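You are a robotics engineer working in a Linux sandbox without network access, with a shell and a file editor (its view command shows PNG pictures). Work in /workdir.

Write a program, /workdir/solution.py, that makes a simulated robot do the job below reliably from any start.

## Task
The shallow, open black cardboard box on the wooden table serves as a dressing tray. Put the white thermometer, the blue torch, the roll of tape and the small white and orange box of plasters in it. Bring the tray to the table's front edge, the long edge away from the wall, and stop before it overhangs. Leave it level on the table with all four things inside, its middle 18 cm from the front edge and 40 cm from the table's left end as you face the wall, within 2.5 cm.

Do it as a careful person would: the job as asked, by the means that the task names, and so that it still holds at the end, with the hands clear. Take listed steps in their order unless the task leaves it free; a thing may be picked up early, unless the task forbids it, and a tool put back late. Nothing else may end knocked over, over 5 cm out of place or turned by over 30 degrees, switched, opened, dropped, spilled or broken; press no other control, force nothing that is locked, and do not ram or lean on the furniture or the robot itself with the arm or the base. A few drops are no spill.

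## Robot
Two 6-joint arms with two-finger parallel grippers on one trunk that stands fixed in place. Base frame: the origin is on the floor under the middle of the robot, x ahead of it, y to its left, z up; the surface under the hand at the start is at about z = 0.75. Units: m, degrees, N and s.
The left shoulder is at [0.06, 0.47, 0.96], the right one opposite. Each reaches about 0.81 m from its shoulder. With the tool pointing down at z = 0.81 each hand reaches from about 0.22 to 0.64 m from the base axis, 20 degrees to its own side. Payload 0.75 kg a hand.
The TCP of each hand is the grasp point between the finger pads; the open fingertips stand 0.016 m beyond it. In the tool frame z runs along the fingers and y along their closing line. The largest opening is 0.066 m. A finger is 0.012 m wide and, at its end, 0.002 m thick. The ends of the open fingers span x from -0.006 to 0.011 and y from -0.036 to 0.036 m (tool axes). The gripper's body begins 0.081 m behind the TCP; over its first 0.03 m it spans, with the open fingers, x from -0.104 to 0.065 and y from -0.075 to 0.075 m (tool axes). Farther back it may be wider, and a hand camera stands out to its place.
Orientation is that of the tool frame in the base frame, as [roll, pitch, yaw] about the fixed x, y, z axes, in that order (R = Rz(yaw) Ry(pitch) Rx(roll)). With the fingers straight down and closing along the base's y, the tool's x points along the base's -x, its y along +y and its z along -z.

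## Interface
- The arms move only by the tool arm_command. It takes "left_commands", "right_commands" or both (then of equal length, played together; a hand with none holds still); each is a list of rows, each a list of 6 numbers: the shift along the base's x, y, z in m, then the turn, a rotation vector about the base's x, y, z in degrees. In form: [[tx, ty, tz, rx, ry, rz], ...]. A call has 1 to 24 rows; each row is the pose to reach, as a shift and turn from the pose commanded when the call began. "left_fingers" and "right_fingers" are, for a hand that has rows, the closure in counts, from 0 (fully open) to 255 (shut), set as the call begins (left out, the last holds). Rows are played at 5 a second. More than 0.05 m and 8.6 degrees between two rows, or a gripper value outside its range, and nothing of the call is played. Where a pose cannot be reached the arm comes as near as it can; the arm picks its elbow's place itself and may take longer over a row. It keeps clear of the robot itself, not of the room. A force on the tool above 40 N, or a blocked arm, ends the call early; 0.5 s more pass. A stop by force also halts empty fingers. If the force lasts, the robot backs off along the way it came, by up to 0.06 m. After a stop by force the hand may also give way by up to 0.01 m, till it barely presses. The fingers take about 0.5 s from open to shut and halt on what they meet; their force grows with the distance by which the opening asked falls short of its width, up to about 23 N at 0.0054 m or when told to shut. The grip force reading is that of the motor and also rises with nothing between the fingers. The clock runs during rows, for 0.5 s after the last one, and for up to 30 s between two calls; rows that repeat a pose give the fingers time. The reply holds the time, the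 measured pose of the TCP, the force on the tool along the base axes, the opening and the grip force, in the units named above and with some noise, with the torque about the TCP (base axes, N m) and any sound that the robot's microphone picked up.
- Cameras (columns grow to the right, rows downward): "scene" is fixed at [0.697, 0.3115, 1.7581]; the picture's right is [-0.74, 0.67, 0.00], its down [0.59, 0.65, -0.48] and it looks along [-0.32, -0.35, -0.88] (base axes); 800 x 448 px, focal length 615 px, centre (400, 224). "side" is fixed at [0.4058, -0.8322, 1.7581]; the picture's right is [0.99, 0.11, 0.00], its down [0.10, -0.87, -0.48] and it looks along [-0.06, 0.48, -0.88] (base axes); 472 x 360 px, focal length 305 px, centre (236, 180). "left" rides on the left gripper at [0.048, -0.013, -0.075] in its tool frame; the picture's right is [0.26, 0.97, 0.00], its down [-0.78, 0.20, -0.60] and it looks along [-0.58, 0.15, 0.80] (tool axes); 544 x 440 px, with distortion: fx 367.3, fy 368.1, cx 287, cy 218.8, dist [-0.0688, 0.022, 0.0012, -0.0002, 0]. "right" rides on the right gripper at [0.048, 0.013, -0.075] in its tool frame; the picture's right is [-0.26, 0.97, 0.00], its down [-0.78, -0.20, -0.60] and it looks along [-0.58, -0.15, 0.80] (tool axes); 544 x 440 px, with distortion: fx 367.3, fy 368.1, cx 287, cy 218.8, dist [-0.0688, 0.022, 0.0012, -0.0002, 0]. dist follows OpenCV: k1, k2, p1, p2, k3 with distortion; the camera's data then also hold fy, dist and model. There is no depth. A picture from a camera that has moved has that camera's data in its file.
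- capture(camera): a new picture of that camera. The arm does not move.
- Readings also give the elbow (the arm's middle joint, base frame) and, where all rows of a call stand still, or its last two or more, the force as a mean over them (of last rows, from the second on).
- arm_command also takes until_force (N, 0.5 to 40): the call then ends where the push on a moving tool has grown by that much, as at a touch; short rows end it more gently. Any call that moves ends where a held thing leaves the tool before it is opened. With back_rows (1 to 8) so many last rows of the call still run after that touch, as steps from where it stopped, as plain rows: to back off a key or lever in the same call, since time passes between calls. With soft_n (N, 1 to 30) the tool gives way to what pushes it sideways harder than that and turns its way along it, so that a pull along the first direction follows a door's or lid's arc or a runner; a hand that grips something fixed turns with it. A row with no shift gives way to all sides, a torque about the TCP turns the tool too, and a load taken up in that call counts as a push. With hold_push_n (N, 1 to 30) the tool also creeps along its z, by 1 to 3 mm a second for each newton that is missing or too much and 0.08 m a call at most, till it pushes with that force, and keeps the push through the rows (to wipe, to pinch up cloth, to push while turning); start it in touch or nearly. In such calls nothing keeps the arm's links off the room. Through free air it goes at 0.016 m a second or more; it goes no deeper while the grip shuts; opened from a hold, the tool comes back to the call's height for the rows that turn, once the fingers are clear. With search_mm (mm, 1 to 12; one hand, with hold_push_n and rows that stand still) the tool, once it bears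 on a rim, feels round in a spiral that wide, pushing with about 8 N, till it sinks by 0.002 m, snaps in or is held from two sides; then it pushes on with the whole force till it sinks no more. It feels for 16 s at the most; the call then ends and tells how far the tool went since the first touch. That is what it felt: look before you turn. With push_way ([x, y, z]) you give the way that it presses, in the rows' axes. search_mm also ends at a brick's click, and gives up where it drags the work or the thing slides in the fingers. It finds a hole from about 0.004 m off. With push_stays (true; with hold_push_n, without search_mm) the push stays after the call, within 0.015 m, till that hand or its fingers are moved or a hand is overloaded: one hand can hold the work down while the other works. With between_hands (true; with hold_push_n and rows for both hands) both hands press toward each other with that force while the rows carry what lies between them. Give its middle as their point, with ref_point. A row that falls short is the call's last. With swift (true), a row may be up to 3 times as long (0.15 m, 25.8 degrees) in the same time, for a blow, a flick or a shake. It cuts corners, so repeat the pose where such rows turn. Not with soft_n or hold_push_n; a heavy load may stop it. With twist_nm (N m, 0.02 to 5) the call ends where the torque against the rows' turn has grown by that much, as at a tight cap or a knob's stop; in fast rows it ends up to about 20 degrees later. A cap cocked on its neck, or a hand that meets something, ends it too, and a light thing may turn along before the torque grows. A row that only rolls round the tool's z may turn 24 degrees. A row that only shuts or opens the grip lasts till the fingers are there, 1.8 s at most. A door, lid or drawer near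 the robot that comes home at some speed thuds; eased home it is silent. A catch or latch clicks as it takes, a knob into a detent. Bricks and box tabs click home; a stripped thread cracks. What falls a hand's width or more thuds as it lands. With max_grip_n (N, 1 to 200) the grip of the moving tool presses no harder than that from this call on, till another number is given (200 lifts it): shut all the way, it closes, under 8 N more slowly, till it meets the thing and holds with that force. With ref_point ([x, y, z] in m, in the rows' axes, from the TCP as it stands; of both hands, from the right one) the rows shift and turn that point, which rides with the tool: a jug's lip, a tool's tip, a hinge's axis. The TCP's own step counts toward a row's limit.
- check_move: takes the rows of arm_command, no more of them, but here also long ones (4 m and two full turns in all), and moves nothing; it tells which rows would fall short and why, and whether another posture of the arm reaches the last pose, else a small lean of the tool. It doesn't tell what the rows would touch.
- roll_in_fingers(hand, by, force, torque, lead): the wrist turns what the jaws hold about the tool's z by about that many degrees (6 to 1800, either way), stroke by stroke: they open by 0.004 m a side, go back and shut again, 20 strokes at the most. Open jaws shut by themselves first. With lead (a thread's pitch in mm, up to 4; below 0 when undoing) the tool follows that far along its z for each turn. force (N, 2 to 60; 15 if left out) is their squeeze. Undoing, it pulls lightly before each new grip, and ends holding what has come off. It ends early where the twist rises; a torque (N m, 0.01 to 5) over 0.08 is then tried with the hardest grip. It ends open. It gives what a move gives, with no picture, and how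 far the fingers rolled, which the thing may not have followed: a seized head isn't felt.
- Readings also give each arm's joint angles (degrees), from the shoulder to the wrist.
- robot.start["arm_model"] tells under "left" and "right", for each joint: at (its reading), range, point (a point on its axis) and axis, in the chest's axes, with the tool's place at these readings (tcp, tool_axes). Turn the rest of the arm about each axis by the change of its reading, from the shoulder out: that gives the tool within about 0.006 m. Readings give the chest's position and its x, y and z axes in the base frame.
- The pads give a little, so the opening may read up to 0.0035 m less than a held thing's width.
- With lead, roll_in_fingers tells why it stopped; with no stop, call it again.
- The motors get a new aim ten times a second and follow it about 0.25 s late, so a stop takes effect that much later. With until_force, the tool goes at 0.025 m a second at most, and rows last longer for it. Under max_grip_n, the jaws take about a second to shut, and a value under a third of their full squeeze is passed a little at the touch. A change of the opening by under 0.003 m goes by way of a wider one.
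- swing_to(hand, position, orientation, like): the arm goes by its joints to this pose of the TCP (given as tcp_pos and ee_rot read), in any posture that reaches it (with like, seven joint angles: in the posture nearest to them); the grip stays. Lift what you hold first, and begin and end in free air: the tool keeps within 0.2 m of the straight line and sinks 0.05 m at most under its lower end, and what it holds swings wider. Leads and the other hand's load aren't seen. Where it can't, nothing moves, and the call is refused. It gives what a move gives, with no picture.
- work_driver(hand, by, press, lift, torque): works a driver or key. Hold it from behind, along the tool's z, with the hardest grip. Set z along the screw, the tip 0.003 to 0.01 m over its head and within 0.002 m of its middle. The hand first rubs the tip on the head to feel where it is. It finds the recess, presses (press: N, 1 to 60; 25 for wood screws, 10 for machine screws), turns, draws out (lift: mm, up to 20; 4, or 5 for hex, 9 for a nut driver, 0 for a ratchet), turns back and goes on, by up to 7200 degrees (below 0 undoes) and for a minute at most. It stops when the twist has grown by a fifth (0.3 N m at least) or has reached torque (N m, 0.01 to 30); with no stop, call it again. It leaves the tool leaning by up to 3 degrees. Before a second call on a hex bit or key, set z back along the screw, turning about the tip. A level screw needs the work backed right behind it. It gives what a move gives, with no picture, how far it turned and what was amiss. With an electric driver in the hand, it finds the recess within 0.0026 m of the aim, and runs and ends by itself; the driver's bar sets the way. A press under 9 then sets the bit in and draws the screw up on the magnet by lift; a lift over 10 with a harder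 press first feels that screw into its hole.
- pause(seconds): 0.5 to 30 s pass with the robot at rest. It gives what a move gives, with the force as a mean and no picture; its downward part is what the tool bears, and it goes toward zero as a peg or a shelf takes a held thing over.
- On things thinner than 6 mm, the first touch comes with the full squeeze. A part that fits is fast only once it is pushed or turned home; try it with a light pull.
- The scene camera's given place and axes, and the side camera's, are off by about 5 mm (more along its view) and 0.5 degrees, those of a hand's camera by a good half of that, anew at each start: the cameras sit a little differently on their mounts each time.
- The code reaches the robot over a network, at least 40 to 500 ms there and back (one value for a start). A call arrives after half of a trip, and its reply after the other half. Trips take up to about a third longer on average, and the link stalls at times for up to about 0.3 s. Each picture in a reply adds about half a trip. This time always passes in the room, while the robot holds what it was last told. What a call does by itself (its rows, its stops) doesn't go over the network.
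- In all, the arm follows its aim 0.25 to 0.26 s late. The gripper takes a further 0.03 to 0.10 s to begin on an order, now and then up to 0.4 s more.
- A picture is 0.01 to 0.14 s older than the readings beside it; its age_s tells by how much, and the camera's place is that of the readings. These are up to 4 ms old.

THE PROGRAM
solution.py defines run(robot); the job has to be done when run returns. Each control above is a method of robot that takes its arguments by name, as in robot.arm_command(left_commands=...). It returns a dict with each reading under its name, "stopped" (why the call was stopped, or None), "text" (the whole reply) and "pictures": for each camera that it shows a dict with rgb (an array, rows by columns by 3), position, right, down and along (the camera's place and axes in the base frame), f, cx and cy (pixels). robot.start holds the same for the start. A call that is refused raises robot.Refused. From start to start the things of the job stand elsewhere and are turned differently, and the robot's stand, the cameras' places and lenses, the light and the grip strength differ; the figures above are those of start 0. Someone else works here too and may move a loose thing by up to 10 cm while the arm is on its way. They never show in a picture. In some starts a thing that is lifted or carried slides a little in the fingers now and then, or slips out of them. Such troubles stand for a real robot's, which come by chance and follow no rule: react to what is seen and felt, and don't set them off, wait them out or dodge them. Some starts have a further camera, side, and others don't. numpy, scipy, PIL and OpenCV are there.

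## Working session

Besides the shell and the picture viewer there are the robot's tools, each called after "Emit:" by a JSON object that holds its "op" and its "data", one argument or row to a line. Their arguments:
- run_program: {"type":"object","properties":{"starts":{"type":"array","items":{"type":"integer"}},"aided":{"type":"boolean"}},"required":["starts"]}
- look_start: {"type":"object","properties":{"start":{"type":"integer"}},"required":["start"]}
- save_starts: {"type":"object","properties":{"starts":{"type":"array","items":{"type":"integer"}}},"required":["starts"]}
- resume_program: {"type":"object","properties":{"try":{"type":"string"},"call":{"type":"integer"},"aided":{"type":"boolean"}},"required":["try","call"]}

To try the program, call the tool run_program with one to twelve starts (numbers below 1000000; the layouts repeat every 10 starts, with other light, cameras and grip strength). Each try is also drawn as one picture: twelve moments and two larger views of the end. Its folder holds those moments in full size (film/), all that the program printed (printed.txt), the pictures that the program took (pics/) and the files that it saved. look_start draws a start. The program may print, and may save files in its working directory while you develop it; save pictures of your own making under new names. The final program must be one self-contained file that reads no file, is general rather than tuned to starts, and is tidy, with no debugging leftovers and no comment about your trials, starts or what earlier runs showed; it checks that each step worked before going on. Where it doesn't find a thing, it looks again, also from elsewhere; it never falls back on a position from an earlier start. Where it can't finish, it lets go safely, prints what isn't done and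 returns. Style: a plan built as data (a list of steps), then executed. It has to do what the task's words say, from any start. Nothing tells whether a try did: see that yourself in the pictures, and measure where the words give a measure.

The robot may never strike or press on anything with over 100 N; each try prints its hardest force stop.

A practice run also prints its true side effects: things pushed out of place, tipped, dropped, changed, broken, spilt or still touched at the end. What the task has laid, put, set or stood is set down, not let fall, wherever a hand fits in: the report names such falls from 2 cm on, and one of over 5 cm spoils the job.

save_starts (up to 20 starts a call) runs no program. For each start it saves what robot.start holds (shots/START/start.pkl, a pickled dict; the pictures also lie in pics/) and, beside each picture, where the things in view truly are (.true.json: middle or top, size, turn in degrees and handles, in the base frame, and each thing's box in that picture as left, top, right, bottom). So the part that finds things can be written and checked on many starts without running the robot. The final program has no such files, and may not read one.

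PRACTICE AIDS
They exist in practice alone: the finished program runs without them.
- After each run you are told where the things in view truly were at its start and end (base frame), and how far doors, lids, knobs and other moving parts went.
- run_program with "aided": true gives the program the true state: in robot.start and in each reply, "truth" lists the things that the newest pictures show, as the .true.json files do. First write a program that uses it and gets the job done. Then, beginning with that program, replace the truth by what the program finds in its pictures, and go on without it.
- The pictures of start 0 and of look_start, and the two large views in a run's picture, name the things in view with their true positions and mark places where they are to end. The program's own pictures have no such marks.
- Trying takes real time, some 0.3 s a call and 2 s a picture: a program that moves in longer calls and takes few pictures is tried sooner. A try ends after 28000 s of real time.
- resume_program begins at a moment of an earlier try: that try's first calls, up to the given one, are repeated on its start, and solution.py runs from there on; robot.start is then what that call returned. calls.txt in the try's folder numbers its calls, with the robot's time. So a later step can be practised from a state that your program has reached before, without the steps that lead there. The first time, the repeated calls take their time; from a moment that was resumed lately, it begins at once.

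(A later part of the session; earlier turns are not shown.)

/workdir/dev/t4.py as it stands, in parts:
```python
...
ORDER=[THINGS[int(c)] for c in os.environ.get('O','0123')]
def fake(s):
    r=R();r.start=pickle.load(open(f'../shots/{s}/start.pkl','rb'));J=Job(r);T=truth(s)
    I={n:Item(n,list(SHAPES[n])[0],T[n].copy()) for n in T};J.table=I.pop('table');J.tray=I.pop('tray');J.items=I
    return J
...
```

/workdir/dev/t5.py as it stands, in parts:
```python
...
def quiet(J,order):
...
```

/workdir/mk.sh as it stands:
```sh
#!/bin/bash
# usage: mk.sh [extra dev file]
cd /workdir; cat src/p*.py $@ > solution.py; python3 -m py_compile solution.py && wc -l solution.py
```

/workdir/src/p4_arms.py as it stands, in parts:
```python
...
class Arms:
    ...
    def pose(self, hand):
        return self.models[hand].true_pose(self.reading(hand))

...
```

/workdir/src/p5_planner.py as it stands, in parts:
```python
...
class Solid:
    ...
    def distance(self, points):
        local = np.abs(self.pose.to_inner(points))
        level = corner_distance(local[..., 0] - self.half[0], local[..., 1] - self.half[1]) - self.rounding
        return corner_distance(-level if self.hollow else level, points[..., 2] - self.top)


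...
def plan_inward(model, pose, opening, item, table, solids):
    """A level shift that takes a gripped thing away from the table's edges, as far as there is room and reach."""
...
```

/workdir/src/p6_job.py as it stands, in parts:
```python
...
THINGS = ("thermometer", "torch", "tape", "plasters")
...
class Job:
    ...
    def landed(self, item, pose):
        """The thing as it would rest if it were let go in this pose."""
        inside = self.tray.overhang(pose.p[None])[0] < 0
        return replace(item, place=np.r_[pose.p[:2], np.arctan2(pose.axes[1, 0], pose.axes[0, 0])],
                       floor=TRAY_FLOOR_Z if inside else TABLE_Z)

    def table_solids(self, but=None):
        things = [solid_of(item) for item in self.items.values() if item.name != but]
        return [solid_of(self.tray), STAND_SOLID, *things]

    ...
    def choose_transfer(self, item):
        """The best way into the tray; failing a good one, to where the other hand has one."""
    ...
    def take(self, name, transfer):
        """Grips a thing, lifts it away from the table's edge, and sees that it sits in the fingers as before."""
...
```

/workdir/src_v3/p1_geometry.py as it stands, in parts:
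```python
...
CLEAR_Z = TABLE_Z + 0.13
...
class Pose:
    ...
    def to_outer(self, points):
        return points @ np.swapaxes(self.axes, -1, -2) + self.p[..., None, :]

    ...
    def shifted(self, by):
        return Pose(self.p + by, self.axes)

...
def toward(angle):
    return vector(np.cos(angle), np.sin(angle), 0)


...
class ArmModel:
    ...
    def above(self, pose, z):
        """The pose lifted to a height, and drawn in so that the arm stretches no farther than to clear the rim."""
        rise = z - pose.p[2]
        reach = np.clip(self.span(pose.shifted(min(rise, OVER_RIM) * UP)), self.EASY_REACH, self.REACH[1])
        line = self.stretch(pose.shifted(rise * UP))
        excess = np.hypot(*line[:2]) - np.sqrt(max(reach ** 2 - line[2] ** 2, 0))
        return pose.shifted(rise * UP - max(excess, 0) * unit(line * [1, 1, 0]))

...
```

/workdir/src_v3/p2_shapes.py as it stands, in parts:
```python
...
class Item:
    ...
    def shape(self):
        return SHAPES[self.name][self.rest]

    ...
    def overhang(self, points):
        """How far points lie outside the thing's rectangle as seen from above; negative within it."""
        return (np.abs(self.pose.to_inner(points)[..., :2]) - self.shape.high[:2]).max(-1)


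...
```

```bash
cd /workdir/dev; cat > t8.py <<'EOF'
from t4 import *
for s in range(10):
    J=fake(s);todo=list(THINGS);o=[]
    while todo:
        n=todo.pop(0);it=J.items[n];t,z=J.choose_transfer(it);m=J.arms.models[t.hand];take=it.pose@t.hold
        w=plan_inward(m,take,t.openings[0],it,J.table,J.table_solids(n))
        top=m.above(take.shifted(w),CLEAR_Z+t.hold.p[2]+.005)
        edge=-J.table.overhang(it.pose.p[None])[0]
        if edge<.12:
            it2=replace(it,place=it.place+w);J.items[n]=it2
            try: c='%.1f'%J.choose_transfer(it2)[0].cost
            except Trouble: c='XX'
            o.append('%s%s e%.0f in(%.0f,%.0f) real(%.0f,%.0f) c%.1f>%s'%(n[:2],t.hand[0],edge*1e3,*w[:2]*1e3,*(top.p-take.p)[:2]*1e3,t.cost,c))
        J.items[n]=J.landed(it,t.landing)
        if z==J.relay_zone: todo.insert(0,n)
    print(s,*o,sep=' | ',flush=True)
EOF
python3 t8.py
```

```text
0 | tol e33 in(36,0) real(36,0) c1.5>1.7 | pll e41 in(46,0) real(38,10) c1.4>1.8
1 | tal e108 in(12,0) real(8,8) c1.6>1.4
2 | thr e75 in(41,0) real(41,0) c2.1>2.3 | tol e87 in(33,-13) real(33,-13) c0.5>0.5 | tor e119 in(0,0) real(0,0) c4.0>4.0 | pll e32 in(88,0) real(88,0) c1.3>1.3
3 | tol e106 in(0,-14) real(0,-14) c1.7>1.8 | plr e68 in(26,0) real(19,-10) c1.1>1.5
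4 | thr e115 in(0,0) real(0,0) c1.5>1.5 | plr e39 in(81,0) real(81,0) c1.0>0.9
5 | thr e79 in(41,0) real(41,0) c2.4>2.2 | tol e120 in(0,0) real(0,0) c0.5>0.4
6 | thr e75 in(45,0) real(45,0) c0.0>0.0 | thl e76 in(11,0) real(11,0) c0.5>0.5 | tol e116 in(0,-4) real(0,-4) c3.3>3.6
7 | thl e70 in(8,0) real(5,8) c1.3>1.1 | tol e96 in(24,0) real(24,0) c2.2>2.4 | tal e79 in(41,0) real(41,0) c0.3>0.3 | pll e113 in(7,0) real(6,2) c1.8>1.7
8 | tol e59 in(0,-61) real(0,-61) c0.8>0.8 | tal e102 in(18,0) real(18,0) c0.9>0.7
9 | thr e27 in(93,0) real(93,0) c1.6>0.5 | tol e60 in(20,-60) real(20,-60) c1.6>1.6 | pll e11 in(109,0) real(109,0) c5.2>1.3
```

```bash
cd /workdir; cat dev/summ.py; python3 dev/summ.py '01[0-9]_*' 2>/dev/null | grep -o '^start[0-9]*\|<rec[0-9]* [a-z]* moved [0-9]*>' | tr '\n' ' ' | sed 's/start/\nstart/g' | grep moved
```

```text
import sys,re,glob,numpy as np
for d in sorted(sum((glob.glob('/workdir/runs/'+a) for a in sys.argv[1:]),[])):
    L=[l for l in open(d+'/log.txt') if ' mv ' not in l];o=[];cur=''
    for l in L:
        t=l[:6].strip();m=re.search(r'> (\w+) ?(\w*)',l[6:14+30]) if re.match(r'\s*[\d.]+ #\d+ >',l) else None
        if m:
            cur=m[1][:4]+':'+m[2][:5]
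            if m[1] in('find','let_go'): o.append(f'[{t} {m[1]} {m[2]}]')
        elif 'STOPPED' in l or 'TROUBLE' in l or 'SOUND' in l: o.append('!!'+re.sub(r'a move was stopped.*|; the commanded.*|stopped in |put the | in the tray','',l.strip())[:110])
        elif ' plan ' in l and 'FAULT' not in l:
            m=re.search(r'plan (\w)\w+ (\w)\w+ c([\d.-]+).* (\w+)/',l[:l.index('(')]);o.append(f'{m[4][:3]}{m[1].upper()}{"r" if m[2]=="r" else ""}{m[3]}')
        elif 'lower left' in l:
            v=float(re.search(r'left (\S+)',l)[1])
            if v>6.5 or v<-3: o.append(f'<{cur} left {v}>')
        elif 'held expected' in l and 'true' in l:
            e=np.array(re.search(r'\[(.*?)\]',l)[1].split(),float);T=re.search(r'true\((.*?),t(\d+)',l);tr=np.array(T[1].split(',')[:3],float)
            if np.linalg.norm(e-tr)>14 and 'old' not in l: o.append(f'<{cur} held off {(tr-e).round()} t{T[2]}>')
        elif '   same ' in l:
            v=float(re.search(r'same (\S+)',l)[1])
            if v<.6: o.append(f'<same {v}>')
        elif 'tray miss' in l: o.append('miss'+re.search(r'miss (\d+)',l)[1])
        elif re.search(r'rec\d+ ',l) and 'true' in l and 'old' not in l:
            m=re.search(r'(rec\d+) .*? (\w+)/\S+?\((\S+?),(\S+?),\S+ -> \w+/(\S+?)\((\S+?),(\S+?),\S+ ([\d.]+) true\((\S+?),(\S+?),',l)
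            if not m: continue
            a,b,c=(np.array([m[i],m[i+1]],float) for i in(3,6,9))
            if np.linalg.norm(a-c)>20: o.append(f'<{m[1]} {m[2]} moved {np.linalg.norm(a-c):.0f}>')
            if np.linalg.norm(b-c)>14: o.append(f'<{m[1]} {m[2]} {m[5]} err {np.linalg.norm(b-c):.0f} m{m[8]}>')
    print(d.split('/')[-1][4:],' '.join(o))
start14 <rec2 therm moved 67> <rec4 therm moved 67> 
start23 <rec2 therm moved 100> <rec4 therm moved 100> 
start27 <rec12 torch moved 58> <rec14 torch moved 58> 
start29 <rec7 torch moved 86> <rec9 torch moved 86> 
start30 <rec3 therm moved 91> <rec5 therm moved 91> 
start33 <rec26 torch moved 42> <rec39 torch moved 43> 
```

```bash
cd /workdir; for d in runs/01[1-9]_*; do [ -f $d/log.txt ] && python3 dev/summ.py "$(basename $d)" 2>/dev/null | grep -o '<rec[0-9]* [a-z]* moved [0-9]*>' | head -1 | while read l; do r=$(echo $l | grep -o 'rec[0-9]*'); echo -n "$(basename $d) "; grep " $r " $d/log.txt | cut -c12-140; done; done; cat dev/t4.py | head -30
```

```text
011_start14    rec2 [12] therm/lyin(368,-136,-11) -> therm/lyin(368,-136,-11) 0.00 true(308,-165,755,-12,t0)
012_start23    rec2 [12] therm/lyin(365,-321,71) -> therm/lyin(365,-321,71) 0.00 true(357,-221,755,75,t0)
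012_start27     rec12 [24] torch/lyin(296,147,-17) -> torch/lyin(296,147,-17) 0.00 true(334,103,767,-21,t3)
012_start29    rec7 [18] torch/lyin(298,239,37) -> torch/lyin(298,239,37) 0.00 true(275,156,767,37,t3)
012_start30    rec3 [16] therm/lyin(373,-185,178) -> therm/lyin(373,-185,178) 0.00 true(338,-269,755,-168,t0)
013_start33     rec26 [40, 41, 42, 43] torch/lyin*(517,-6,86) -> torch/lyin*(517,-4,85) 0.43 true(511,36,771,-89,t3)
016_start38    rec2 [12] therm/lyin(287,-331,85) -> therm/lyin(287,-331,85) 0.00 true(229,-270,755,95,t0)
016_start41    rec2 [12] therm/lyin(307,-266,-126) -> therm/lyin(307,-266,-126) 0.00 true(281,-319,755,-125,t0)
016_start47     rec13 [25] tray/leve(518,96,90) -> tray/leve(577,4,17) 0.31 true(605,78,792,-71,t0)
016_start48     rec36 [56] plast/stan(371,-112,127) -> plast/stan(355,-119,87) 0.88 true(350,-124,802,87,t0)
017_start50     rec8 [27] torch/lyin(281,118,-118) -> torch/lyin(281,118,-118) 0.00 true(383,112,767,-92,t89)
018_start46     rec12 [28] torch/lyin(397,334,-49) -> torch/lyin(387,330,-46) 0.01 true(353,368,767,-50,t3)
018_start47     rec12 [28] torch/lyin(296,148,-17) -> torch/lyin(296,148,-17) 0.00 true(285,198,767,-11,t92)
018_start49     rec14 [60] torch/lyin(299,238,38) -> torch/lyin(299,238,38) 0.00 true(279,177,767,36,t3)
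019_start117    rec2 [12] therm/lyin(346,-141,177) -> therm/lyin(346,-141,177) 0.00 true(345,-195,755,180,t0)
from lib import *
class R: pass
import os
ORDER=[THINGS[int(c)] for c in os.environ.get('O','0123')]
def fake(s):
    r=R();r.start=pickle.load(open(f'../shots/{s}/start.pkl','rb'));J=Job(r);T=truth(s)
    I={n:Item(n,list(SHAPES[n])[0],T[n].copy()) for n in T};J.table=I.pop('table');J.tray=I.pop('tray');J.items=I
    return J
def desc(J,it,t,z):
    c=t.choice;fall=(t.landing.to_outer(np.array([[0,0,it.shape.high[2]/2]]))[0,2]-it.shape.high[2]/2-z.pose.p[2])*1e3
    pts=(t.landing@t.hold).to_outer(gripper_at(t.hand,t.openings[1]));w=z.solids[0]
    g=(it.pose@t.hold).to_outer(gripper_at(t.hand,t.openings[0]))
    m=J.arms.models[t.hand];sp=[m.span(p.shifted(OVER_RIM*UP))*1e3 for p in(it.pose@t.hold,t.landing@t.hold)]
    return 'span%.0f/%.0f '%tuple(sp)+'%-5s %s c%.1f al%3.0f pit%3.0f/%3.0f gap%2.0f/%2.0f pick%3.0f| at(%3.0f,%4.0f) yaw%4.0f tilt%2.0f fall%2.0f wall%2.0f/%2.0f'%(it.name[:5],t.hand[0],t.cost,c[0]*1e3,c[3]*57,c[4]*57,c[5]*1e3,c[6]*1e3,1e3*min(s.distance(g).min() for s in J.table_solids(it.name)),*(1e3*(t.landing.p[:2]-J.tray.place[:2])),np.degrees(landed(it,t.landing,0).place[2]),57*np.hypot(*c[10:12]),fall,1e3*w.distance(pts).min(),1e3*w.distance(t.landing.to_outer(it.shape.corners)).min())
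def trial(J,order):
    todo=list(order);k=0
    while todo and k<10:
        n=todo.pop(0);k+=1
        try:
            t,z=J.choose_transfer(J.items[n]);Z=z(n,t.hand)
            print('  ',desc(J,J.items[n],t,Z),'RELAY' if z==J.relay_zone else '')
            J.items[n]=landed(J.items[n],t.landing,Z.pose.p[2])
            if z==J.relay_zone: todo.insert(0,n)
        except Trouble as e: print('  ',e);todo.append(n)
    c,h,p,w=min((plan_pull(m,J.tray,J.goal-J.tray.pose.p,[solid_of(i) for i in J.items.values()],J.rng) for m in J.arms.models.values()),key=lambda p:p[0])
    print('   pull %s c%.1f'%(h,c),(p.p-J.tray.pose.p)*1e3,w*1e3,(J.goal-J.tray.pose.p)*1e3,np.degrees(heading_and_lean(p)[1]))
if __name__=='__main__':
  for s in map(int,sys.argv[1:]):
    t0=time.time();J=fake(s);print(s);trial(J,ORDER);print('   t %.0f'%(time.time()-t0))
```

```bash
cd /workdir/dev; cat > t9.py <<'EOF'
from t5 import *
for k in range(*map(int,sys.argv[1:])):
    g=np.random.default_rng(k);J=fake(k%10);n=THINGS[(k//10)%4];it=J.items[n]
    for _ in range(1000):
        a=g.uniform(0,6.28);m=replace(it,place=it.place+np.r_[g.uniform(.05,.1)*toward(a)[:2],g.uniform(-.25,.25)])
        P=m.pose.to_outer(m.shape.edge)*[1,1,0]+[0,0,.751]
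        gap=min(s.distance(P).min() for s in J.table_solids(n))
        if gap>.015 and J.table.overhang(P).max()<0: break
    J.items[n]=m;o,todo=quiet(J,ORDER)
    worst=max(float(x.split('/')[0][4:]) if 'XX' not in x else 99 for x in o)
    print(k,n[:5],(m.place*[1e3,1e3,57]).round(),'gap%.0f'%(gap*1e3),*(o if worst>7 else ['ok']),'FAIL' if todo else '',flush=True)
EOF
(timeout 560 python3 t9.py 0 80 > /tmp/a.txt & timeout 560 python3 t9.py 80 160 > /tmp/b.txt; wait); cat /tmp/a.txt /tmp/b.txt | wc -l; grep -hv ' ok' /tmp/a.txt /tmp/b.txt
```

```text
80
2 therm [ 320. -106.   56.] gap19 thR:3.9/13/h-2 toL:7.6/18/h0 taR:3.1/11/h4 plR:1.4/6/h63 
```

```bash
wc -l /tmp/a.txt /tmp/b.txt; tail -3 /tmp/a.txt /tmp/b.txt
```

```text
  40 /tmp/a.txt
  40 /tmp/b.txt
  80 total
tail: option used in invalid context -- 3
```

```bash
cd /workdir; ./mk.sh dev/dbg.py
```

```text
1546 solution.py
```

Emit:
{"op": "run_program", "data": {
  "starts": [129,49,109,139,120,122,124,128,107,18],
  "aided": true
}}

```text
start 129: the program ran to its end; ended at 966 s after 695 calls; force stops 0; side effects: none; picture: runs/020_start129/film.png
truly, at the start (base frame, m): digital thermometer middle [0.227, -0.346, 0.755], turned -114.0 degrees; shoe box top [0.501, -0.013, 0.754], turned -90.0 degrees; pocket torch middle [0.3, 0.24, 0.767], turned 38.0 degrees; plaster tape roll middle [0.43, -0.351, 0.762], turned -177.0 degrees; box of fabric plasters middle [0.211, -0.023, 0.802], turned 88.0 degrees; black shoe box middle [0.501, -0.013, 0.792], turned -90.0 degrees; table front strip top [0.322, -0.3, 0.75], turned -90.0 degrees; torch switch middle [0.302, 0.242, 0.784], slid to 0.0 (shut 0.0, open 0.008); long wrapped bandage middle [0.516, -0.316,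 0.762]; torn foil wrapper middle [0.612, -0.369, 0.753]; paper scrap middle [0.578, -0.433, 0.754]; red latch middle [0.71, -0.163, 0.848], turned to 0.0 degrees (shut 0.0, open 70.0); torn paper sleeve middle [0.641, -0.336, 0.754]; clear case lid middle [0.56, -0.548, 0.778], turned to -0.0 degrees (shut 0.0, open 95.0); iodine swab sachet middle [0.57, -0.531, 0.758]; alcohol swab sachet middle [0.575, -0.525, 0.756]
truly, at the end (base frame, m): digital thermometer middle [0.236, -0.317, 0.76], turned -166.0 degrees; shoe box top [0.5, -0.013, 0.754], turned -90.0 degrees; pocket torch middle [0.5, 0.038, 0.771], turned -90.0 degrees; plaster tape roll middle [0.506, -0.078, 0.766], turned 120.0 degrees; box of fabric plasters middle [0.472, -0.086, 0.806], turned -86.0 degrees; black shoe box middle [0.5, -0.013, 0.792], turned -90.0 degrees; table front strip top [0.322, -0.3, 0.75], turned -90.0 degrees; long wrapped bandage middle [0.516, -0.316, 0.762]; thermometer button middle [0.287, -0.298, 0.76], slid to -0.0 (shut 0.0, open 0.001); torch switch middle [0.5, 0.036, 0.788], slid to 0.0 (shut 0.0, open 0.008); torn foil wrapper middle [0.612, -0.369, 0.753]; paper scrap middle [0.578, -0.433, 0.754]; torn paper sleeve middle [0.641, -0.336, 0.754]; red latch middle [0.71, -0.163, 0.848], turned to 0.0 degrees (shut 0.0, open 70.0); clear case lid middle [0.56, -0.548, 0.778], turned to -0.0 degrees (shut 0.0, open 95.0); alcohol swab sachet middle [0.575, -0.525, 0.756]
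truly, parts that move: torch switch slides from 0 (shut) to 8 (open) mm: 0 at the start, 0 to 0 on the way, 0 at the end; red latch turns from 0 (shut) to 70 (open) degrees: 0 at the start, 0 to 0 on the way, 0 at the end; clear case lid turns from 0 (shut) to 95 (open) degrees: -0 at the start, -0 to -0 on the way, -0 at the end; thermometer button slides from 0 (shut) to 1 (open) mm: -0 at the start, -0 to 0.5 on the way, -0 at the end; first-aid box lid turns from 0 (shut) to 90 (open) degrees: -0 at the start, -0 to -0 on the way, -0 at the end; red carry handle turns from 0 (shut) to 90 (open) degrees: -0 at the start, -0 to -0 on the way, -0 at the end
put the thermometer in the tray: a move was stopped (stopped in row 10 (right hand): the held thing left the tool; the commanded pose is now the measured one)
put the thermometer in the tray: the fingers have missed the thermometer
put the thermometer in the tray: the fingers have missed the thermometer
find the thermometer: no picture shows the thermometer clearly
put the thermometer in the tray: the fingers have missed the thermometer
put the thermometer in the tray: the fingers have missed the thermometer
find the thermometer: no picture shows the thermometer clearly
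find the thermometer: no picture shows the thermometer clearly
find the thermometer: no picture shows the thermometer clearly
find the thermometer: no picture shows the thermometer clearly
Not done: find the thermometer; put the thermometer in the tray; bring the tray to its place; take the hands away

start 49: the program ran to its end; ended at 391 s after 280 calls; force stops 0; side effects: none; picture: runs/020_start49/film.png
truly, at the start (base frame, m): digital thermometer middle [0.227, -0.346, 0.755], turned -114.0 degrees; shoe box top [0.501, -0.013, 0.754], turned -90.0 degrees; pocket torch middle [0.3, 0.24, 0.767], turned 38.0 degrees; plaster tape roll middle [0.43, -0.351, 0.762], turned -177.0 degrees; box of fabric plasters middle [0.211, -0.023, 0.802], turned 88.0 degrees; black shoe box middle [0.501, -0.013, 0.792], turned -90.0 degrees; table front strip top [0.322, -0.3, 0.75], turned -90.0 degrees; long wrapped bandage middle [0.516, -0.316, 0.762]; paper scrap middle [0.578, -0.433, 0.754]; torn foil wrapper middle [0.612, -0.369, 0.753]; torch switch middle [0.302, 0.242, 0.784], slid to 0.0 (shut 0.0, open 0.008); clear case lid middle [0.559, -0.548, 0.778], turned to -0.0 degrees (shut 0.0, open 95.0); torn paper sleeve middle [0.641, -0.336, 0.754]; iodine swab sachet middle [0.57, -0.531, 0.758]; alcohol swab sachet middle [0.575, -0.525, 0.756]; clear plastic case middle [0.559, -0.548, 0.761], turned -118.0 degrees
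truly, at the end (base frame, m): digital thermometer middle [0.369, -0.134, 0.759], turned 88.0 degrees; shoe box top [0.374, -0.098, 0.754], turned -91.0 degrees; pocket torch middle [0.381, -0.041, 0.771], turned 179.0 degrees; plaster tape roll middle [0.412, -0.143, 0.766], turned -49.0 degrees; box of fabric plasters middle [0.353, -0.006, 0.806], turned -179.0 degrees; black shoe box middle [0.374, -0.098, 0.792], turned -91.0 degrees; table front strip top [0.322, -0.3, 0.75], turned -90.0 degrees; long wrapped bandage middle [0.516, -0.316, 0.762]
truly, parts that move: torch switch slides from 0 (shut) to 8 (open) mm: 0 at the start, 0 to 0 on the way, 0 at the end; clear case lid turns from 0 (shut) to 95 (open) degrees: -0 at the start, -0 to -0 on the way, -0 at the end; red latch turns from 0 (shut) to 70 (open) degrees: 0 at the start, 0 to 0 on the way, 0 at the end; thermometer button slides from 0 (shut) to 1 (open) mm: -0 at the start, -0 to -0 on the way, -0 at the end; first-aid box lid turns from 0 (shut) to 90 (open) degrees: -0 at the start, -0 to -0 on the way, -0 at the end; red carry handle turns from 0 (shut) to 90 (open) degrees: -0 at the start, -0 to -0 on the way, -0 at the end
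Done: all four things are in the tray, and the tray is at its place.

start 109: the program ran to its end; ended at 431 s after 292 calls; force stops 0; side effects: none; picture: runs/020_start109/film.png
truly, at the start (base frame, m): digital thermometer middle [0.227, -0.346, 0.755], turned -114.0 degrees; shoe box top [0.501, -0.013, 0.754], turned -90.0 degrees; pocket torch middle [0.3, 0.24, 0.767], turned 38.0 degrees; plaster tape roll middle [0.43, -0.351, 0.762], turned -177.0 degrees; box of fabric plasters middle [0.211, -0.023, 0.802], turned 88.0 degrees; black shoe box middle [0.501, -0.013, 0.792], turned -90.0 degrees; table front strip top [0.322, -0.3, 0.75], turned -90.0 degrees; torch switch middle [0.302, 0.242, 0.784], slid to 0.0 (shut 0.0, open 0.008); long wrapped bandage middle [0.516, -0.316, 0.762]; long gauze roll middle [0.668, 0.04, 0.763]
truly, at the end (base frame, m): digital thermometer middle [0.363, -0.145, 0.759], turned 91.0 degrees; shoe box top [0.372, -0.099, 0.754], turned -90.0 degrees; pocket torch middle [0.383, -0.053, 0.771], turned 124.0 degrees; plaster tape roll middle [0.407, -0.154, 0.766], turned -139.0 degrees; box of fabric plasters middle [0.407, -0.016, 0.806], turned 121.0 degrees; black shoe box middle [0.372, -0.099, 0.792], turned -90.0 degrees; table front strip top [0.322, -0.3, 0.75], turned -90.0 degrees; long wrapped bandage middle [0.516, -0.316, 0.762]; torch switch middle [0.381, -0.051, 0.788], slid to -0.0 (shut 0.0, open 0.008)
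truly, parts that move: torch switch slides from 0 (shut) to 8 (open) mm: 0 at the start, 0 to 0 on the way, -0 at the end; red latch turns from 0 (shut) to 70 (open) degrees: 0 at the start, 0 to 0 on the way, 0 at the end; thermometer button slides from 0 (shut) to 1 (open) mm: -0 at the start, -0 to -0 on the way, -0 at the end; clear case lid turns from 0 (shut) to 95 (open) degrees: -0 at the start, -0 to -0 on the way, -0 at the end; first-aid box lid turns from 0 (shut) to 90 (open) degrees: -0 at the start, -0 to -0 on the way, -0 at the end; red carry handle turns from 0 (shut) to 90 (open) degrees: -0 at the start, -0 to -0 on the way, -0 at the end
Done: all four things are in the tray, and the tray is at its place.

start 139: the program ran to its end; ended at 375 s after 270 calls; force stops 0; side effects: none; picture: runs/020_start139/film.png
truly, at the start (base frame, m): digital thermometer middle [0.227, -0.346, 0.755], turned -114.0 degrees; shoe box top [0.501, -0.013, 0.754], turned -90.0 degrees; pocket torch middle [0.3, 0.24, 0.767], turned 38.0 degrees; plaster tape roll middle [0.43, -0.351, 0.762], turned -177.0 degrees; box of fabric plasters middle [0.211, -0.023, 0.802], turned 88.0 degrees; black shoe box middle [0.501, -0.013, 0.792], turned -90.0 degrees; table front strip top [0.322, -0.3, 0.75], turned -90.0 degrees; torch switch middle [0.302, 0.242, 0.784], slid to 0.0 (shut 0.0, open 0.008); long wrapped bandage middle [0.516, -0.316, 0.762]; red latch middle [0.71, -0.163, 0.848], turned to 0.0 degrees (shut 0.0, open 70.0); torn foil wrapper middle [0.612, -0.369, 0.753]; paper scrap middle [0.578, -0.433, 0.754]
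truly, at the end (base frame, m): digital thermometer middle [0.375, -0.123, 0.759], turned 84.0 degrees; shoe box top [0.372, -0.097, 0.754], turned -90.0 degrees; pocket torch middle [0.374, -0.03, 0.771], turned 2.0 degrees; plaster tape roll middle [0.414, -0.132, 0.766], turned 125.0 degrees; box of fabric plasters middle [0.343, -0.176, 0.806], turned 86.0 degrees; black shoe box middle [0.372, -0.097, 0.792], turned -90.0 degrees; table front strip top [0.322, -0.3, 0.75], turned -90.0 degrees; long wrapped bandage middle [0.516, -0.316, 0.762]
truly, parts that move: torch switch slides from 0 (shut) to 8 (open) mm: 0 at the start, 0 to 0 on the way, -0 at the end; red latch turns from 0 (shut) to 70 (open) degrees: 0 at the start, 0 to 0 on the way, 0 at the end; thermometer button slides from 0 (shut) to 1 (open) mm: -0 at the start, -0 to -0 on the way, -0 at the end; clear case lid turns from 0 (shut) to 95 (open) degrees: -0 at the start, -0 to -0 on the way, -0 at the end; first-aid box lid turns from 0 (shut) to 90 (open) degrees: -0 at the start, -0 to -0 on the way, -0 at the end; red carry handle turns from 0 (shut) to 90 (open) degrees: -0 at the start, -0 to -0 on the way, -0 at the end
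Done: all four things are in the tray, and the tray is at its place.

start 120: the program ran to its end; ended at 434 s after 280 calls; force stops 0; side effects: none; picture: runs/020_start120/film.png
truly, at the start (base frame, m): digital thermometer middle [0.372, -0.186, 0.755], turned 177.0 degrees; shoe box top [0.523, -0.001, 0.754], turned -90.0 degrees; pocket torch middle [0.283, 0.115, 0.767], turned -118.0 degrees; plaster tape roll middle [0.387, -0.095, 0.762], turned -108.0 degrees; box of fabric plasters middle [0.291, -0.017, 0.802], turned 36.0 degrees; black shoe box middle [0.523, -0.001, 0.792], turned -90.0 degrees; table front strip top [0.372, -0.2, 0.75], turned -90.0 degrees; torch switch middle [0.282, 0.113, 0.784], slid to 0.0 (shut 0.0, open 0.008); thermometer button middle [0.425, -0.188, 0.762], slid to -0.0 (shut 0.0, open 0.001); long wrapped bandage middle [0.566, -0.216, 0.762]; paper scrap middle [0.628, -0.333, 0.754]
truly, at the end (base frame, m): digital thermometer middle [0.422, -0.051, 0.759], turned -126.0 degrees; shoe box top [0.423, 0.006, 0.754], turned -89.0 degrees; pocket torch middle [0.421, 0.063, 0.771], turned 1.0 degrees; plaster tape roll middle [0.413, -0.004, 0.766], turned -69.0 degrees; box of fabric plasters middle [0.454, -0.066, 0.806], turned 60.0 degrees; black shoe box middle [0.423, 0.006, 0.792], turned -89.0 degrees; table front strip top [0.372, -0.2, 0.75], turned -90.0 degrees; torch switch middle [0.423, 0.063, 0.788], slid to 0.0 (shut 0.0, open 0.008); long wrapped bandage middle [0.566, -0.216, 0.762]
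truly, parts that move: torch switch slides from 0 (shut) to 8 (open) mm: 0 at the start, 0 to 0 on the way, 0 at the end; thermometer button slides from 0 (shut) to 1 (open) mm: -0 at the start, -0 to -0 on the way, -0 at the end; clear case lid turns from 0 (shut) to 95 (open) degrees: -0 at the start, -0 to -0 on the way, -0 at the end; red latch turns from 0 (shut) to 70 (open) degrees: 0 at the start, 0 to 0 on the way, 0 at the end; first-aid box lid turns from 0 (shut) to 90 (open) degrees: -0 at the start, -0 to -0 on the way, -0 at the end
Done: all four things are in the tray, and the tray is at its place.

start 122: the program ran to its end; ended at 385 s after 270 calls; force stops 0; side effects: pocket torch was let fall 2 cm into its place; picture: runs/020_start122/film.png
truly, at the start (base frame, m): digital thermometer middle [0.325, -0.171, 0.755], turned 47.0 degrees; shoe box top [0.568, -0.042, 0.754], turned -90.0 degrees; pocket torch middle [0.337, 0.243, 0.767], turned -111.0 degrees; plaster tape roll middle [0.453, -0.098, 0.762], turned -149.0 degrees; box of fabric plasters middle [0.282, -0.061, 0.802], turned -92.0 degrees; black shoe box middle [0.568, -0.042, 0.792], turned -90.0 degrees; table front strip top [0.372, -0.25, 0.75], turned -90.0 degrees; torch switch middle [0.337, 0.24, 0.784], slid to 0.0 (shut 0.0, open 0.008); thermometer button middle [0.288, -0.21, 0.762], slid to -0.0 (shut 0.0, open 0.001); long wrapped bandage middle [0.566, -0.266, 0.762]
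truly, at the end (base frame, m): digital thermometer middle [0.421, -0.1, 0.759], turned 89.0 degrees; shoe box top [0.423, -0.047, 0.754], turned -90.0 degrees; pocket torch middle [0.445, -0.014, 0.771], turned 123.0 degrees; plaster tape roll middle [0.387, -0.095, 0.766], turned -145.0 degrees; box of fabric plasters middle [0.46, -0.127, 0.806], turned -110.0 degrees; black shoe box middle [0.423, -0.047, 0.792], turned -90.0 degrees; table front strip top [0.372, -0.25, 0.75], turned -90.0 degrees; long wrapped bandage middle [0.566, -0.266, 0.762]; torch switch middle [0.444, -0.012, 0.788], slid to 0.0 (shut 0.0, open 0.008)
truly, parts that move: torch switch slides from 0 (shut) to 8 (open) mm: 0 at the start, 0 to 0 on the way, 0 at the end; thermometer button slides from 0 (shut) to 1 (open) mm: -0 at the start, -0 to -0 on the way, -0 at the end; clear case lid turns from 0 (shut) to 95 (open) degrees: -0 at the start, -0 to -0 on the way, -0 at the end; red latch turns from 0 (shut) to 70 (open) degrees: 0 at the start, 0 to 0 on the way, 0 at the end; first-aid box lid turns from 0 (shut) to 90 (open) degrees: -0 at the start, -0 to -0 on the way, -0 at the end; red carry handle turns from 0 (shut) to 90 (open) degrees: -0 at the start, -0 to -0 on the way, -0 at the end
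Done: all four things are in the tray, and the tray is at its place.

start 124: the program ran to its end; ended at 858 s after 486 calls; force stops 0; side effects: none; picture: runs/020_start124/film.png
truly, at the start (base frame, m): digital thermometer middle [0.365, -0.127, 0.755], turned -11.0 degrees; shoe box top [0.52, 0.006, 0.754], turned -90.0 degrees; pocket torch middle [0.478, 0.215, 0.767], turned 59.0 degrees; plaster tape roll middle [0.484, -0.325, 0.762], turned 111.0 degrees; box of fabric plasters middle [0.289, -0.033, 0.802], turned -163.0 degrees; black shoe box middle [0.52, 0.006, 0.792], turned -90.0 degrees; table front strip top [0.372, -0.25, 0.75], turned -90.0 degrees; torch switch middle [0.479, 0.217, 0.784], slid to 0.0 (shut 0.0, open 0.008); thermometer button middle [0.313, -0.116, 0.762], slid to -0.0 (shut 0.0, open 0.001); long wrapped bandage middle [0.566, -0.266, 0.762]
truly, at the end (base frame, m): digital thermometer middle [0.433, -0.101, 0.759], turned -126.0 degrees; shoe box top [0.424, -0.046, 0.754], turned -91.0 degrees; pocket torch middle [0.405, -0.064, 0.771], turned -126.0 degrees; plaster tape roll middle [0.413, 0.009, 0.766], turned -7.0 degrees; box of fabric plasters middle [0.457, 0.012, 0.806], turned 113.0 degrees; black shoe box middle [0.424, -0.046, 0.792], turned -91.0 degrees; table front strip top [0.372, -0.25, 0.75], turned -90.0 degrees; torch switch middle [0.403, -0.066, 0.788], slid to 0.0 (shut 0.0, open 0.008); long wrapped bandage middle [0.566, -0.266, 0.762]
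truly, parts that move: torch switch slides from 0 (shut) to 8 (open) mm: 0 at the start, 0 to 0 on the way, 0 at the end; thermometer button slides from 0 (shut) to 1 (open) mm: -0 at the start, -0 to -0 on the way, -0 at the end; clear case lid turns from 0 (shut) to 95 (open) degrees: -0 at the start, -0 to -0 on the way, -0 at the end; red latch turns from 0 (shut) to 70 (open) degrees: 0 at the start, 0 to 0 on the way, 0 at the end; first-aid box lid turns from 0 (shut) to 90 (open) degrees: -0 at the start, -0 to -0 on the way, -0 at the end; red carry handle turns from 0 (shut) to 90 (open) degrees: -0 at the start, -0 to -0 on the way, -0 at the end
put the torch in the tray: a move was stopped (stopped in row 10 (left hand): the held thing left the tool; the commanded pose is now the measured one)
put the torch in the tray: a move was stopped (stopped in row 9 (left hand): the held thing left the tool; the commanded pose is now the measured one)
put the torch in the tray: a move was stopped (stopped in row 9 (right hand): the held thing left the tool; the commanded pose is now the measured one)
Done: all four things are in the tray, and the tray is at its place.

start 128: the program ran to its end; ended at 520 s after 383 calls; force stops 0; side effects: none; picture: runs/020_start128/film.png
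truly, at the start (base frame, m): digital thermometer middle [0.287, -0.335, 0.755], turned 85.0 degrees; shoe box top [0.485, 0.09, 0.754], turned -90.0 degrees; pocket torch middle [0.273, 0.341, 0.767], turned 128.0 degrees; plaster tape roll middle [0.375, -0.293, 0.762], turned -126.0 degrees; box of fabric plasters middle [0.35, -0.124, 0.802], turned 87.0 degrees; black shoe box middle [0.485, 0.09, 0.792], turned -90.0 degrees; table front strip top [0.272, -0.2, 0.75], turned -90.0 degrees; torch switch middle [0.271, 0.343, 0.784], slid to 0.0 (shut 0.0, open 0.008); long wrapped bandage middle [0.466, -0.216, 0.762]; long gauze roll middle [0.618, 0.14, 0.763]; short gauze roll middle [0.652, 0.093, 0.764]; red latch middle [0.66, -0.063, 0.848], turned to 0.0 degrees (shut 0.0, open 70.0); torn foil wrapper middle [0.562, -0.269, 0.753]; torn paper sleeve middle [0.591, -0.236, 0.754]; paper scrap middle [0.528, -0.333, 0.754]; lift-out tray middle [0.754, -0.006, 0.831], turned -89.0 degrees
truly, at the end (base frame, m): digital thermometer middle [0.32, 0.069, 0.759], turned 133.0 degrees; shoe box top [0.329, 0.0, 0.754], turned -90.0 degrees; pocket torch middle [0.333, -0.032, 0.771], turned -72.0 degrees; plaster tape roll middle [0.373, 0.074, 0.766], turned -54.0 degrees; box of fabric plasters middle [0.303, -0.079, 0.806], turned 96.0 degrees; black shoe box middle [0.329, 0.0, 0.792], turned -90.0 degrees; table front strip top [0.272, -0.2, 0.75], turned -90.0 degrees; long wrapped bandage middle [0.466, -0.216, 0.762]; torch switch middle [0.335, -0.034, 0.788], slid to -0.0 (shut 0.0, open 0.008); clear case lid middle [0.51, -0.448, 0.778], turned to -0.0 degrees (shut 0.0, open 95.0); paper scrap middle [0.528, -0.333, 0.754]; thermometer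 button middle [0.356, 0.03, 0.766], slid to -0.0 (shut 0.0, open 0.001); iodine swab sachet middle [0.52, -0.431, 0.758]; clear plastic case middle [0.509, -0.448, 0.761], turned -118.0 degrees; alcohol swab sachet middle [0.525, -0.425, 0.756]; alcohol swab sachet middle [0.496, -0.473, 0.756]
truly, parts that move: torch switch slides from 0 (shut) to 8 (open) mm: 0 at the start, 0 to 0 on the way, -0 at the end; red latch turns from 0 (shut) to 70 (open) degrees: 0 at the start, 0 to 0 on the way, 0 at the end; clear case lid turns from 0 (shut) to 95 (open) degrees: -0 at the start, -0 to -0 on the way, -0 at the end; thermometer button slides from 0 (shut) to 1 (open) mm: -0 at the start, -0 to -0 on the way, -0 at the end; first-aid box lid turns from 0 (shut) to 90 (open) degrees: -0 at the start, -0 to -0 on the way, -0 at the end; red carry handle turns from 0 (shut) to 90 (open) degrees: -0 at the start, -0 to -0 on the way, -0 at the end
Done: all four things are in the tray, and the tray is at its place.

start 107: the program ran to its end; ended at 661 s after 456 calls; force stops 0; side effects: none; picture: runs/020_start107/film.png
truly, at the start (base frame, m): digital thermometer middle [0.345, -0.143, 0.755], turned 177.0 degrees; shoe box top [0.516, 0.09, 0.754], turned -90.0 degrees; pocket torch middle [0.296, 0.142, 0.767], turned -17.0 degrees; plaster tape roll middle [0.442, -0.259, 0.762], turned 144.0 degrees; box of fabric plasters middle [0.313, 0.026, 0.802], turned 34.0 degrees; black shoe box middle [0.516, 0.09, 0.792], turned -90.0 degrees; table front strip top [0.322, -0.25, 0.75], turned -90.0 degrees; thermometer button middle [0.398, -0.146, 0.762], slid to -0.0 (shut 0.0, open 0.001); torch switch middle [0.298,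 0.142, 0.784], slid to 0.0 (shut 0.0, open 0.008); long wrapped bandage middle [0.516, -0.266, 0.762]; red latch middle [0.71, -0.113, 0.848], turned to 0.0 degrees (shut 0.0, open 70.0); torn foil wrapper middle [0.612, -0.319, 0.753]; torn paper sleeve middle [0.641, -0.286, 0.754]
truly, at the end (base frame, m): digital thermometer middle [0.367, 0.002, 0.759], turned -90.0 degrees; shoe box top [0.374, -0.048, 0.754], turned -90.0 degrees; pocket torch middle [0.405, 0.009, 0.771], turned -86.0 degrees; plaster tape roll middle [0.336, 0.006, 0.766], turned -20.0 degrees; box of fabric plasters middle [0.361, -0.084, 0.806], turned 160.0 degrees; black shoe box middle [0.374, -0.048, 0.792], turned -90.0 degrees; table front strip top [0.322, -0.25, 0.75], turned -90.0 degrees; long wrapped bandage middle [0.516, -0.266, 0.762]; torch switch middle [0.388, 0.004, 0.77], slid to 0.0002 (shut 0.0, open 0.008)
truly, parts that move: thermometer button slides from 0 (shut) to 1 (open) mm: -0 at the start, -0 to -0 on the way, -0 at the end; torch switch slides from 0 (shut) to 8 (open) mm: 0 at the start, 0 to 1.1 on the way, 0.2 at the end; red latch turns from 0 (shut) to 70 (open) degrees: 0 at the start, 0 to 0 on the way, 0 at the end; clear case lid turns from 0 (shut) to 95 (open) degrees: -0 at the start, -0 to -0 on the way, -0 at the end; first-aid box lid turns from 0 (shut) to 90 (open) degrees: -0 at the start, -0 to -0 on the way, -0 at the end; red carry handle turns from 0 (shut) to 90 (open) degrees: -0 at the start, -0 to -0 on the way, -0 at the end
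put the torch in the tray: the torch slid in the fingers
Done: all four things are in the tray, and the tray is at its place.

start 18: the program ran to its end; ended at 483 s after 378 calls; force stops 0; side effects: none; picture: runs/020_start18/film.png
truly, at the start (base frame, m): digital thermometer middle [0.287, -0.335, 0.755], turned 85.0 degrees; shoe box top [0.485, 0.09, 0.754], turned -90.0 degrees; pocket torch middle [0.273, 0.341, 0.767], turned 128.0 degrees; plaster tape roll middle [0.375, -0.293, 0.762], turned -126.0 degrees; box of fabric plasters middle [0.35, -0.124, 0.802], turned 87.0 degrees; black shoe box middle [0.485, 0.09, 0.792], turned -90.0 degrees; table front strip top [0.272, -0.2, 0.75], turned -90.0 degrees; long gauze roll middle [0.619, 0.14, 0.763]; short gauze roll middle [0.652, 0.092, 0.764]; long wrapped bandage middle [0.466, -0.216, 0.762]; red latch middle [0.66, -0.063, 0.848], turned to 0.0 degrees (shut 0.0, open 70.0); thermometer button middle [0.283, -0.388, 0.762], slid to -0.0 (shut 0.0, open 0.001); lift-out tray middle [0.754, -0.006, 0.831], turned -89.0 degrees; first-aid box lid middle [0.754, -0.061, 0.88], turned to -0.0 degrees (shut 0.0, open 90.0)
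truly, at the end (base frame, m): digital thermometer middle [0.324, 0.067, 0.759], turned 131.0 degrees; shoe box top [0.33, 0.002, 0.754], turned -91.0 degrees; pocket torch middle [0.324, -0.042, 0.771], turned -91.0 degrees; plaster tape roll middle [0.371, 0.065, 0.766], turned 71.0 degrees; box of fabric plasters middle [0.287, 0.031, 0.812], turned 72.0 degrees; black shoe box middle [0.33, 0.002, 0.792], turned -91.0 degrees; table front strip top [0.272, -0.2, 0.75], turned -90.0 degrees; long wrapped bandage middle [0.466, -0.216, 0.762]; torch switch middle [0.325, -0.045, 0.788], slid to 0.0 (shut 0.0, open 0.008); clear case lid middle [0.509, -0.448, 0.778], turned to -0.0 degrees (shut 0.0, open 95.0); paper scrap middle [0.528, -0.333, 0.754]; thermometer button middle [0.359, 0.027, 0.766], slid to -0.0 (shut 0.0, open 0.001); iodine swab sachet middle [0.52, -0.431, 0.758]; clear plastic case middle [0.509, -0.448, 0.761], turned -118.0 degrees; alcohol swab sachet middle [0.525, -0.425, 0.756]; alcohol swab sachet middle [0.496, -0.473, 0.756]
truly, parts that move: red latch turns from 0 (shut) to 70 (open) degrees: 0 at the start, 0 to 0 on the way, 0 at the end; thermometer button slides from 0 (shut) to 1 (open) mm: -0 at the start, -0 to -0 on the way, -0 at the end; first-aid box lid turns from 0 (shut) to 90 (open) degrees: -0 at the start, -0 to -0 on the way, -0 at the end; clear case lid turns from 0 (shut) to 95 (open) degrees: -0 at the start, -0 to -0 on the way, -0 at the end; torch switch slides from 0 (shut) to 8 (open) mm: 0 at the start, 0 to 0 on the way, 0 at the end; red carry handle turns from 0 (shut) to 90 (open) degrees: -0 at the start, -0 to -0 on the way, -0 at the end; carton flap turns from 0 (shut) to 88 (open) degrees: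 -0 at the start, -0 to -0 on the way, -0 at the end
Done: all four things are in the tray, and the tray is at its place.
```

```bash
cd /workdir; python3 dev/summ.py '020_*' | cut -c1-700; grep -v ' mv ' runs/020_start129/log.txt | sed -n '14,75p' | cut -c1-150
```

```text
start107 theRr0.7 theL1.5 torL2.5 <rec12 torch moved 93> <rec12 torch lyin err 93 m0.00> torL2.5 <rec14 torch moved 93> <rec14 torch lyin err 93 m0.00> [216.6 find torch] torL2.3 <same 0.05> <take:torch held off [ -1.  -4. -14.] t78> !!267.5 #172 TROUBLE torch the torch slid in the fingers [267.5 let_go ] <let_: left 61.4> [285.0 find torch] torL2.2 tapRr1.0 <same 0.55> tapL1.2 plaL1.0 miss196 miss3
start109 theR2.2 <rec2 therm moved 95> <rec2 therm lyin err 95 m0.00> theR1.6 <rec4 therm moved 95> theR0.6 <take:therm left 7.0> torL1.1 tapR1.3 plaL6.6 miss153 miss3
start120 theR1.4 torL1.7 tapR2.4 plaR1.0 miss99 miss2
start122 theR2.6 <take:therm left 9.2> torL7.5 tapR4.2 <same 0.47> plaR2.2 miss145 miss2
start124 theR2.2 torL1.8 !!159.3 #92 STOPPED row 10 (left hand): the held thing left the tool !!163.0 #92 TROUBLE torch  [163.0 let_go ] [170.6 find torch] torL1.9 !!222.4 #128 STOPPED row 9 (left hand): the held thing left the tool !!225.7 #128 TROUBLE torch  [225.7 let_go ] [233.9 find torch] tapRr0.4 tapL1.1 <set_:tape left -3.5> plaL1.1 <set_:plast left 9.3> torLr0.1 torR9.8 <rec35 torch lyin err 14 m0.34> !!647.5 #370 STOPPED row 9 (right hand): the held thing left the tool !!651.1 #370 TROUBLE torch  [651.1 let_go ] [658.6 find torch] torR10.6 <rec39 torch lyin err 14 m0.02> miss107 miss1
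start128 theRr0.0 <take:therm left 6.7> theL0.2 torL1.2 tapRr0.0 tapL0.7 plaR1.5 miss176 miss5
start129 theR1.8 !!56.5 #40 STOPPED row 10 (right hand): the held thing left the tool !!59.0 #40 TROUBLE thermometer  [59.0 let_go ] [65.2 find thermometer] theR0.8 !!144.2 #103 TROUBLE thermometer the fingers have missed the thermometer [144.2 let_go ] [152.0 find thermometer] torL1.1 <set_:torch left -3.6> <rec16 torch lyin* err 16 m0.38> tapR0.6 plaR6.0 theR10.4 <take:therm left 7.3> !!432.5 #322 TROUBLE thermometer the fingers have missed the thermometer [432.5 let_go ] [440.1 find thermometer] !!490.2 #366 TROUBLE find the thermometer no picture shows the thermometer clearly [490.2 let_go ] [495.0 find thermometer] theR9.4 <take:therm left 7.4> !!579.6 #425 TROUBLE thermometer the finge
start139 theR1.9 torL2.0 tapR1.1 plaR6.2 miss152 miss2
start18 theRr0.0 theL0.2 torL1.0 tapRr0.0 <same 0.51> tapL0.6 plaL2.6 miss179 <meas: left -3.4> miss2 <rec34 therm lyin* err 27 m0.22>
start49 theR1.8 torL1.5 tapR0.9 plaL6.0 <same 0.55> miss151 miss2
  52.0 #36    lower left 6.1 err [-0.6 -1.5  6.1] 0.7 F [-2. -3.  7.]
  55.1 #37    fingers r 0 -> 19.0 N 15.8
  56.5 #40 STOPPED stopped in row 10 (right hand): the held thing left the tool; the commanded pose is now the measured one
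  59.0 #40 TROUBLE put the thermometer in the tray a move was stopped (stopped in row 10 (right hand): the held thing left the tool; the commanded pos
  59.0 #40 > let_go
  62.5 #42    fingers r 39 -> 38.9 N 0.1
  65.2 #44 > find thermometer
  66.5 #45    fingers r 66 -> 66.3 N 0.0
  77.8 #54    rec3 [14, 15, 16, 17] tray/leve(500,-14,90) -> tray/leve(501,-14,91) 0.93 true(501,-13,792,-90,t0)
  77.8 #54      search 4 therm/lyin(240,-325,-167) 0.32
  77.8 #54      search 4 therm/lyin*(370,-144,0) 0.00
  91.4 #64    rec4 [18, 19, 20, 21] tray/leve(500,-14,90) -> tray/leve(501,-15,90) 0.92 true(501,-13,792,-90,t0)
  91.4 #64      search 8 therm/lyin(240,-325,-167) 0.32
  91.4 #64      search 8 therm/lyin*(370,-144,0) 0.00
 116.5 #85    rec5 [28, 29, 30, 31] tray/leve(500,-14,90) -> tray/leve(501,-15,90) 0.94 true(501,-13,792,-90,t0)
 116.5 #85      search 18 therm/lyin(239,-324,-163) 0.45
 116.5 #85      search 18 therm/lyin*(370,-144,0) 0.00
 116.5 #85    plan right tray_zone c0.8 al-15 h-2 pit-15/0 gap15/7 therm/lyin*(503,-61,78) tilt4 lift3
 116.5 #85 > aim thermometer
 127.2 #90    rec6 [32, 33] tray/leve(500,-14,90) -> tray/leve(501,-16,90) 0.83 true(501,-13,792,-90,t0)
 127.2 #90      search 1 therm/lyin(245,-320,-161) 0.54
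 127.2 #90    rec7 [32] therm/lyin(239,-324,-163) -> therm/lyin(244,-320,-161) 0.55 true(238,-320,760,-164,t90)
 129.1 #91    fingers r 49 -> 48.8 N 0.1
 134.6 #96    rec8 [34] therm/lyin(244,-320,-161) -> therm/lyin(244,-324,-162) 0.00 true(238,-320,760,-164,t90)
 134.6 #96 > take thermometer
 139.9 #102    lower left 6.1 err [-0.3 -0.5  6.1] 0.3 F [0. 0. 7.]
 144.2 #103    fingers r 0 -> 10.1 N 17.3
 144.2 #103 TROUBLE put the thermometer in the tray the fingers have missed the thermometer
 144.2 #103 > let_go
 146.3 #104    lower left 0.0 err [0. 0. 0.] 0.0 F [-1.  2.  4.]
 147.7 #105    fingers r 49 -> 49.4 N 0.1
 152.0 #107 > find thermometer
 153.3 #108    fingers r 66 -> 66.1 N 0.0
 163.9 #117    rec9 [35, 36, 37, 38] tray/leve(500,-14,90) -> tray/leve(501,-14,91) 0.95 true(501,-13,792,-90,t0)
 163.9 #117      search 4 therm/lyin(236,-325,-160) 0.24
 163.9 #117      search 4 therm/lyin*(370,-144,0) 0.00
 177.4 #127    rec10 [39, 40, 41, 42] tray/leve(500,-14,90) -> tray/leve(501,-15,90) 0.93 true(501,-13,792,-90,t0)
 177.4 #127      search 8 therm/lyin(238,-322,-164) 0.34
 177.4 #127      search 8 therm/lyin*(370,-144,0) 0.00
 200.5 #147    rec11 [49, 50, 51, 52] tray/leve(500,-14,90) -> tray/leve(501,-15,90) 0.94 true(501,-13,792,-90,t0)
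 200.5 #147      search 18 therm/lyin(236,-324,-160) 0.41
 200.5 #147      search 18 therm/lyin*(370,-144,0) 0.00
 200.5 #147    plan left tray_zone c1.1 al-14 h2 pit-9/-0 gap13/8 torch/lyin*(501,37,-90) tilt6 lift4
 200.5 #147 > aim torch
 210.8 #152    rec12 [53, 54] tray/leve(500,-14,90) -> tray/leve(502,-13,90) 0.92 true(501,-13,792,-90,t0)
 210.8 #152    rec13 [53] torch/lyin(297,240,38) -> torch/lyin(298,239,38) 0.84 true(300,240,767,38,t2)
 212.4 #153    fingers l 56 -> 55.0 N 0.0
 218.2 #159    rec14 [55] torch/lyin(298,239,38) -> torch/lyin(298,239,38) 0.74 true(300,240,767,38,t2)
 218.2 #159 > take torch
 227.3 #169    lower left 1.9 err [-0.6  0.3  1.9] 0.2 F [-4.  4.  9.]
 230.5 #170    fingers l 0 -> 27.5 N 16.9
 236.8 #176    same 0.93 torch 56 57
 236.8 #176    held expected [312.4 179.1 902.4] 38 true(314,181,900,37,t2)
 236.8 #176 > set_down torch
 249.2 #181    rec15 [58] tray/leve(500,-14,90) -> tray/leve(502,-13,90) 0.90 true(501,-13,792,-90,t0)
 249.2 #181    held expected [494.6  41.5 903.8] -90 true(497,41,901,-90,t6)
 262.6 #195    lower left -3.6 err [-3.2  0.8 -3.6] 0.8 F [-21.  18.   4.]
 264.0 #196    fingers l 47 -> 46.6 N 0.0
 268.4 #198 > check_landing torch left
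 269.8 #199    fingers l 66 -> 65.9 N 0.1
 274.3 #203      search 2 torch/lyin*(504,-14,86) 0.46
 274.3 #203    rec16 [59, 60] torch/lyin*(498,38,-90) -> torch/lyin*(502,22,-85) 0.38 true(500,38,771,-90,t3)
```

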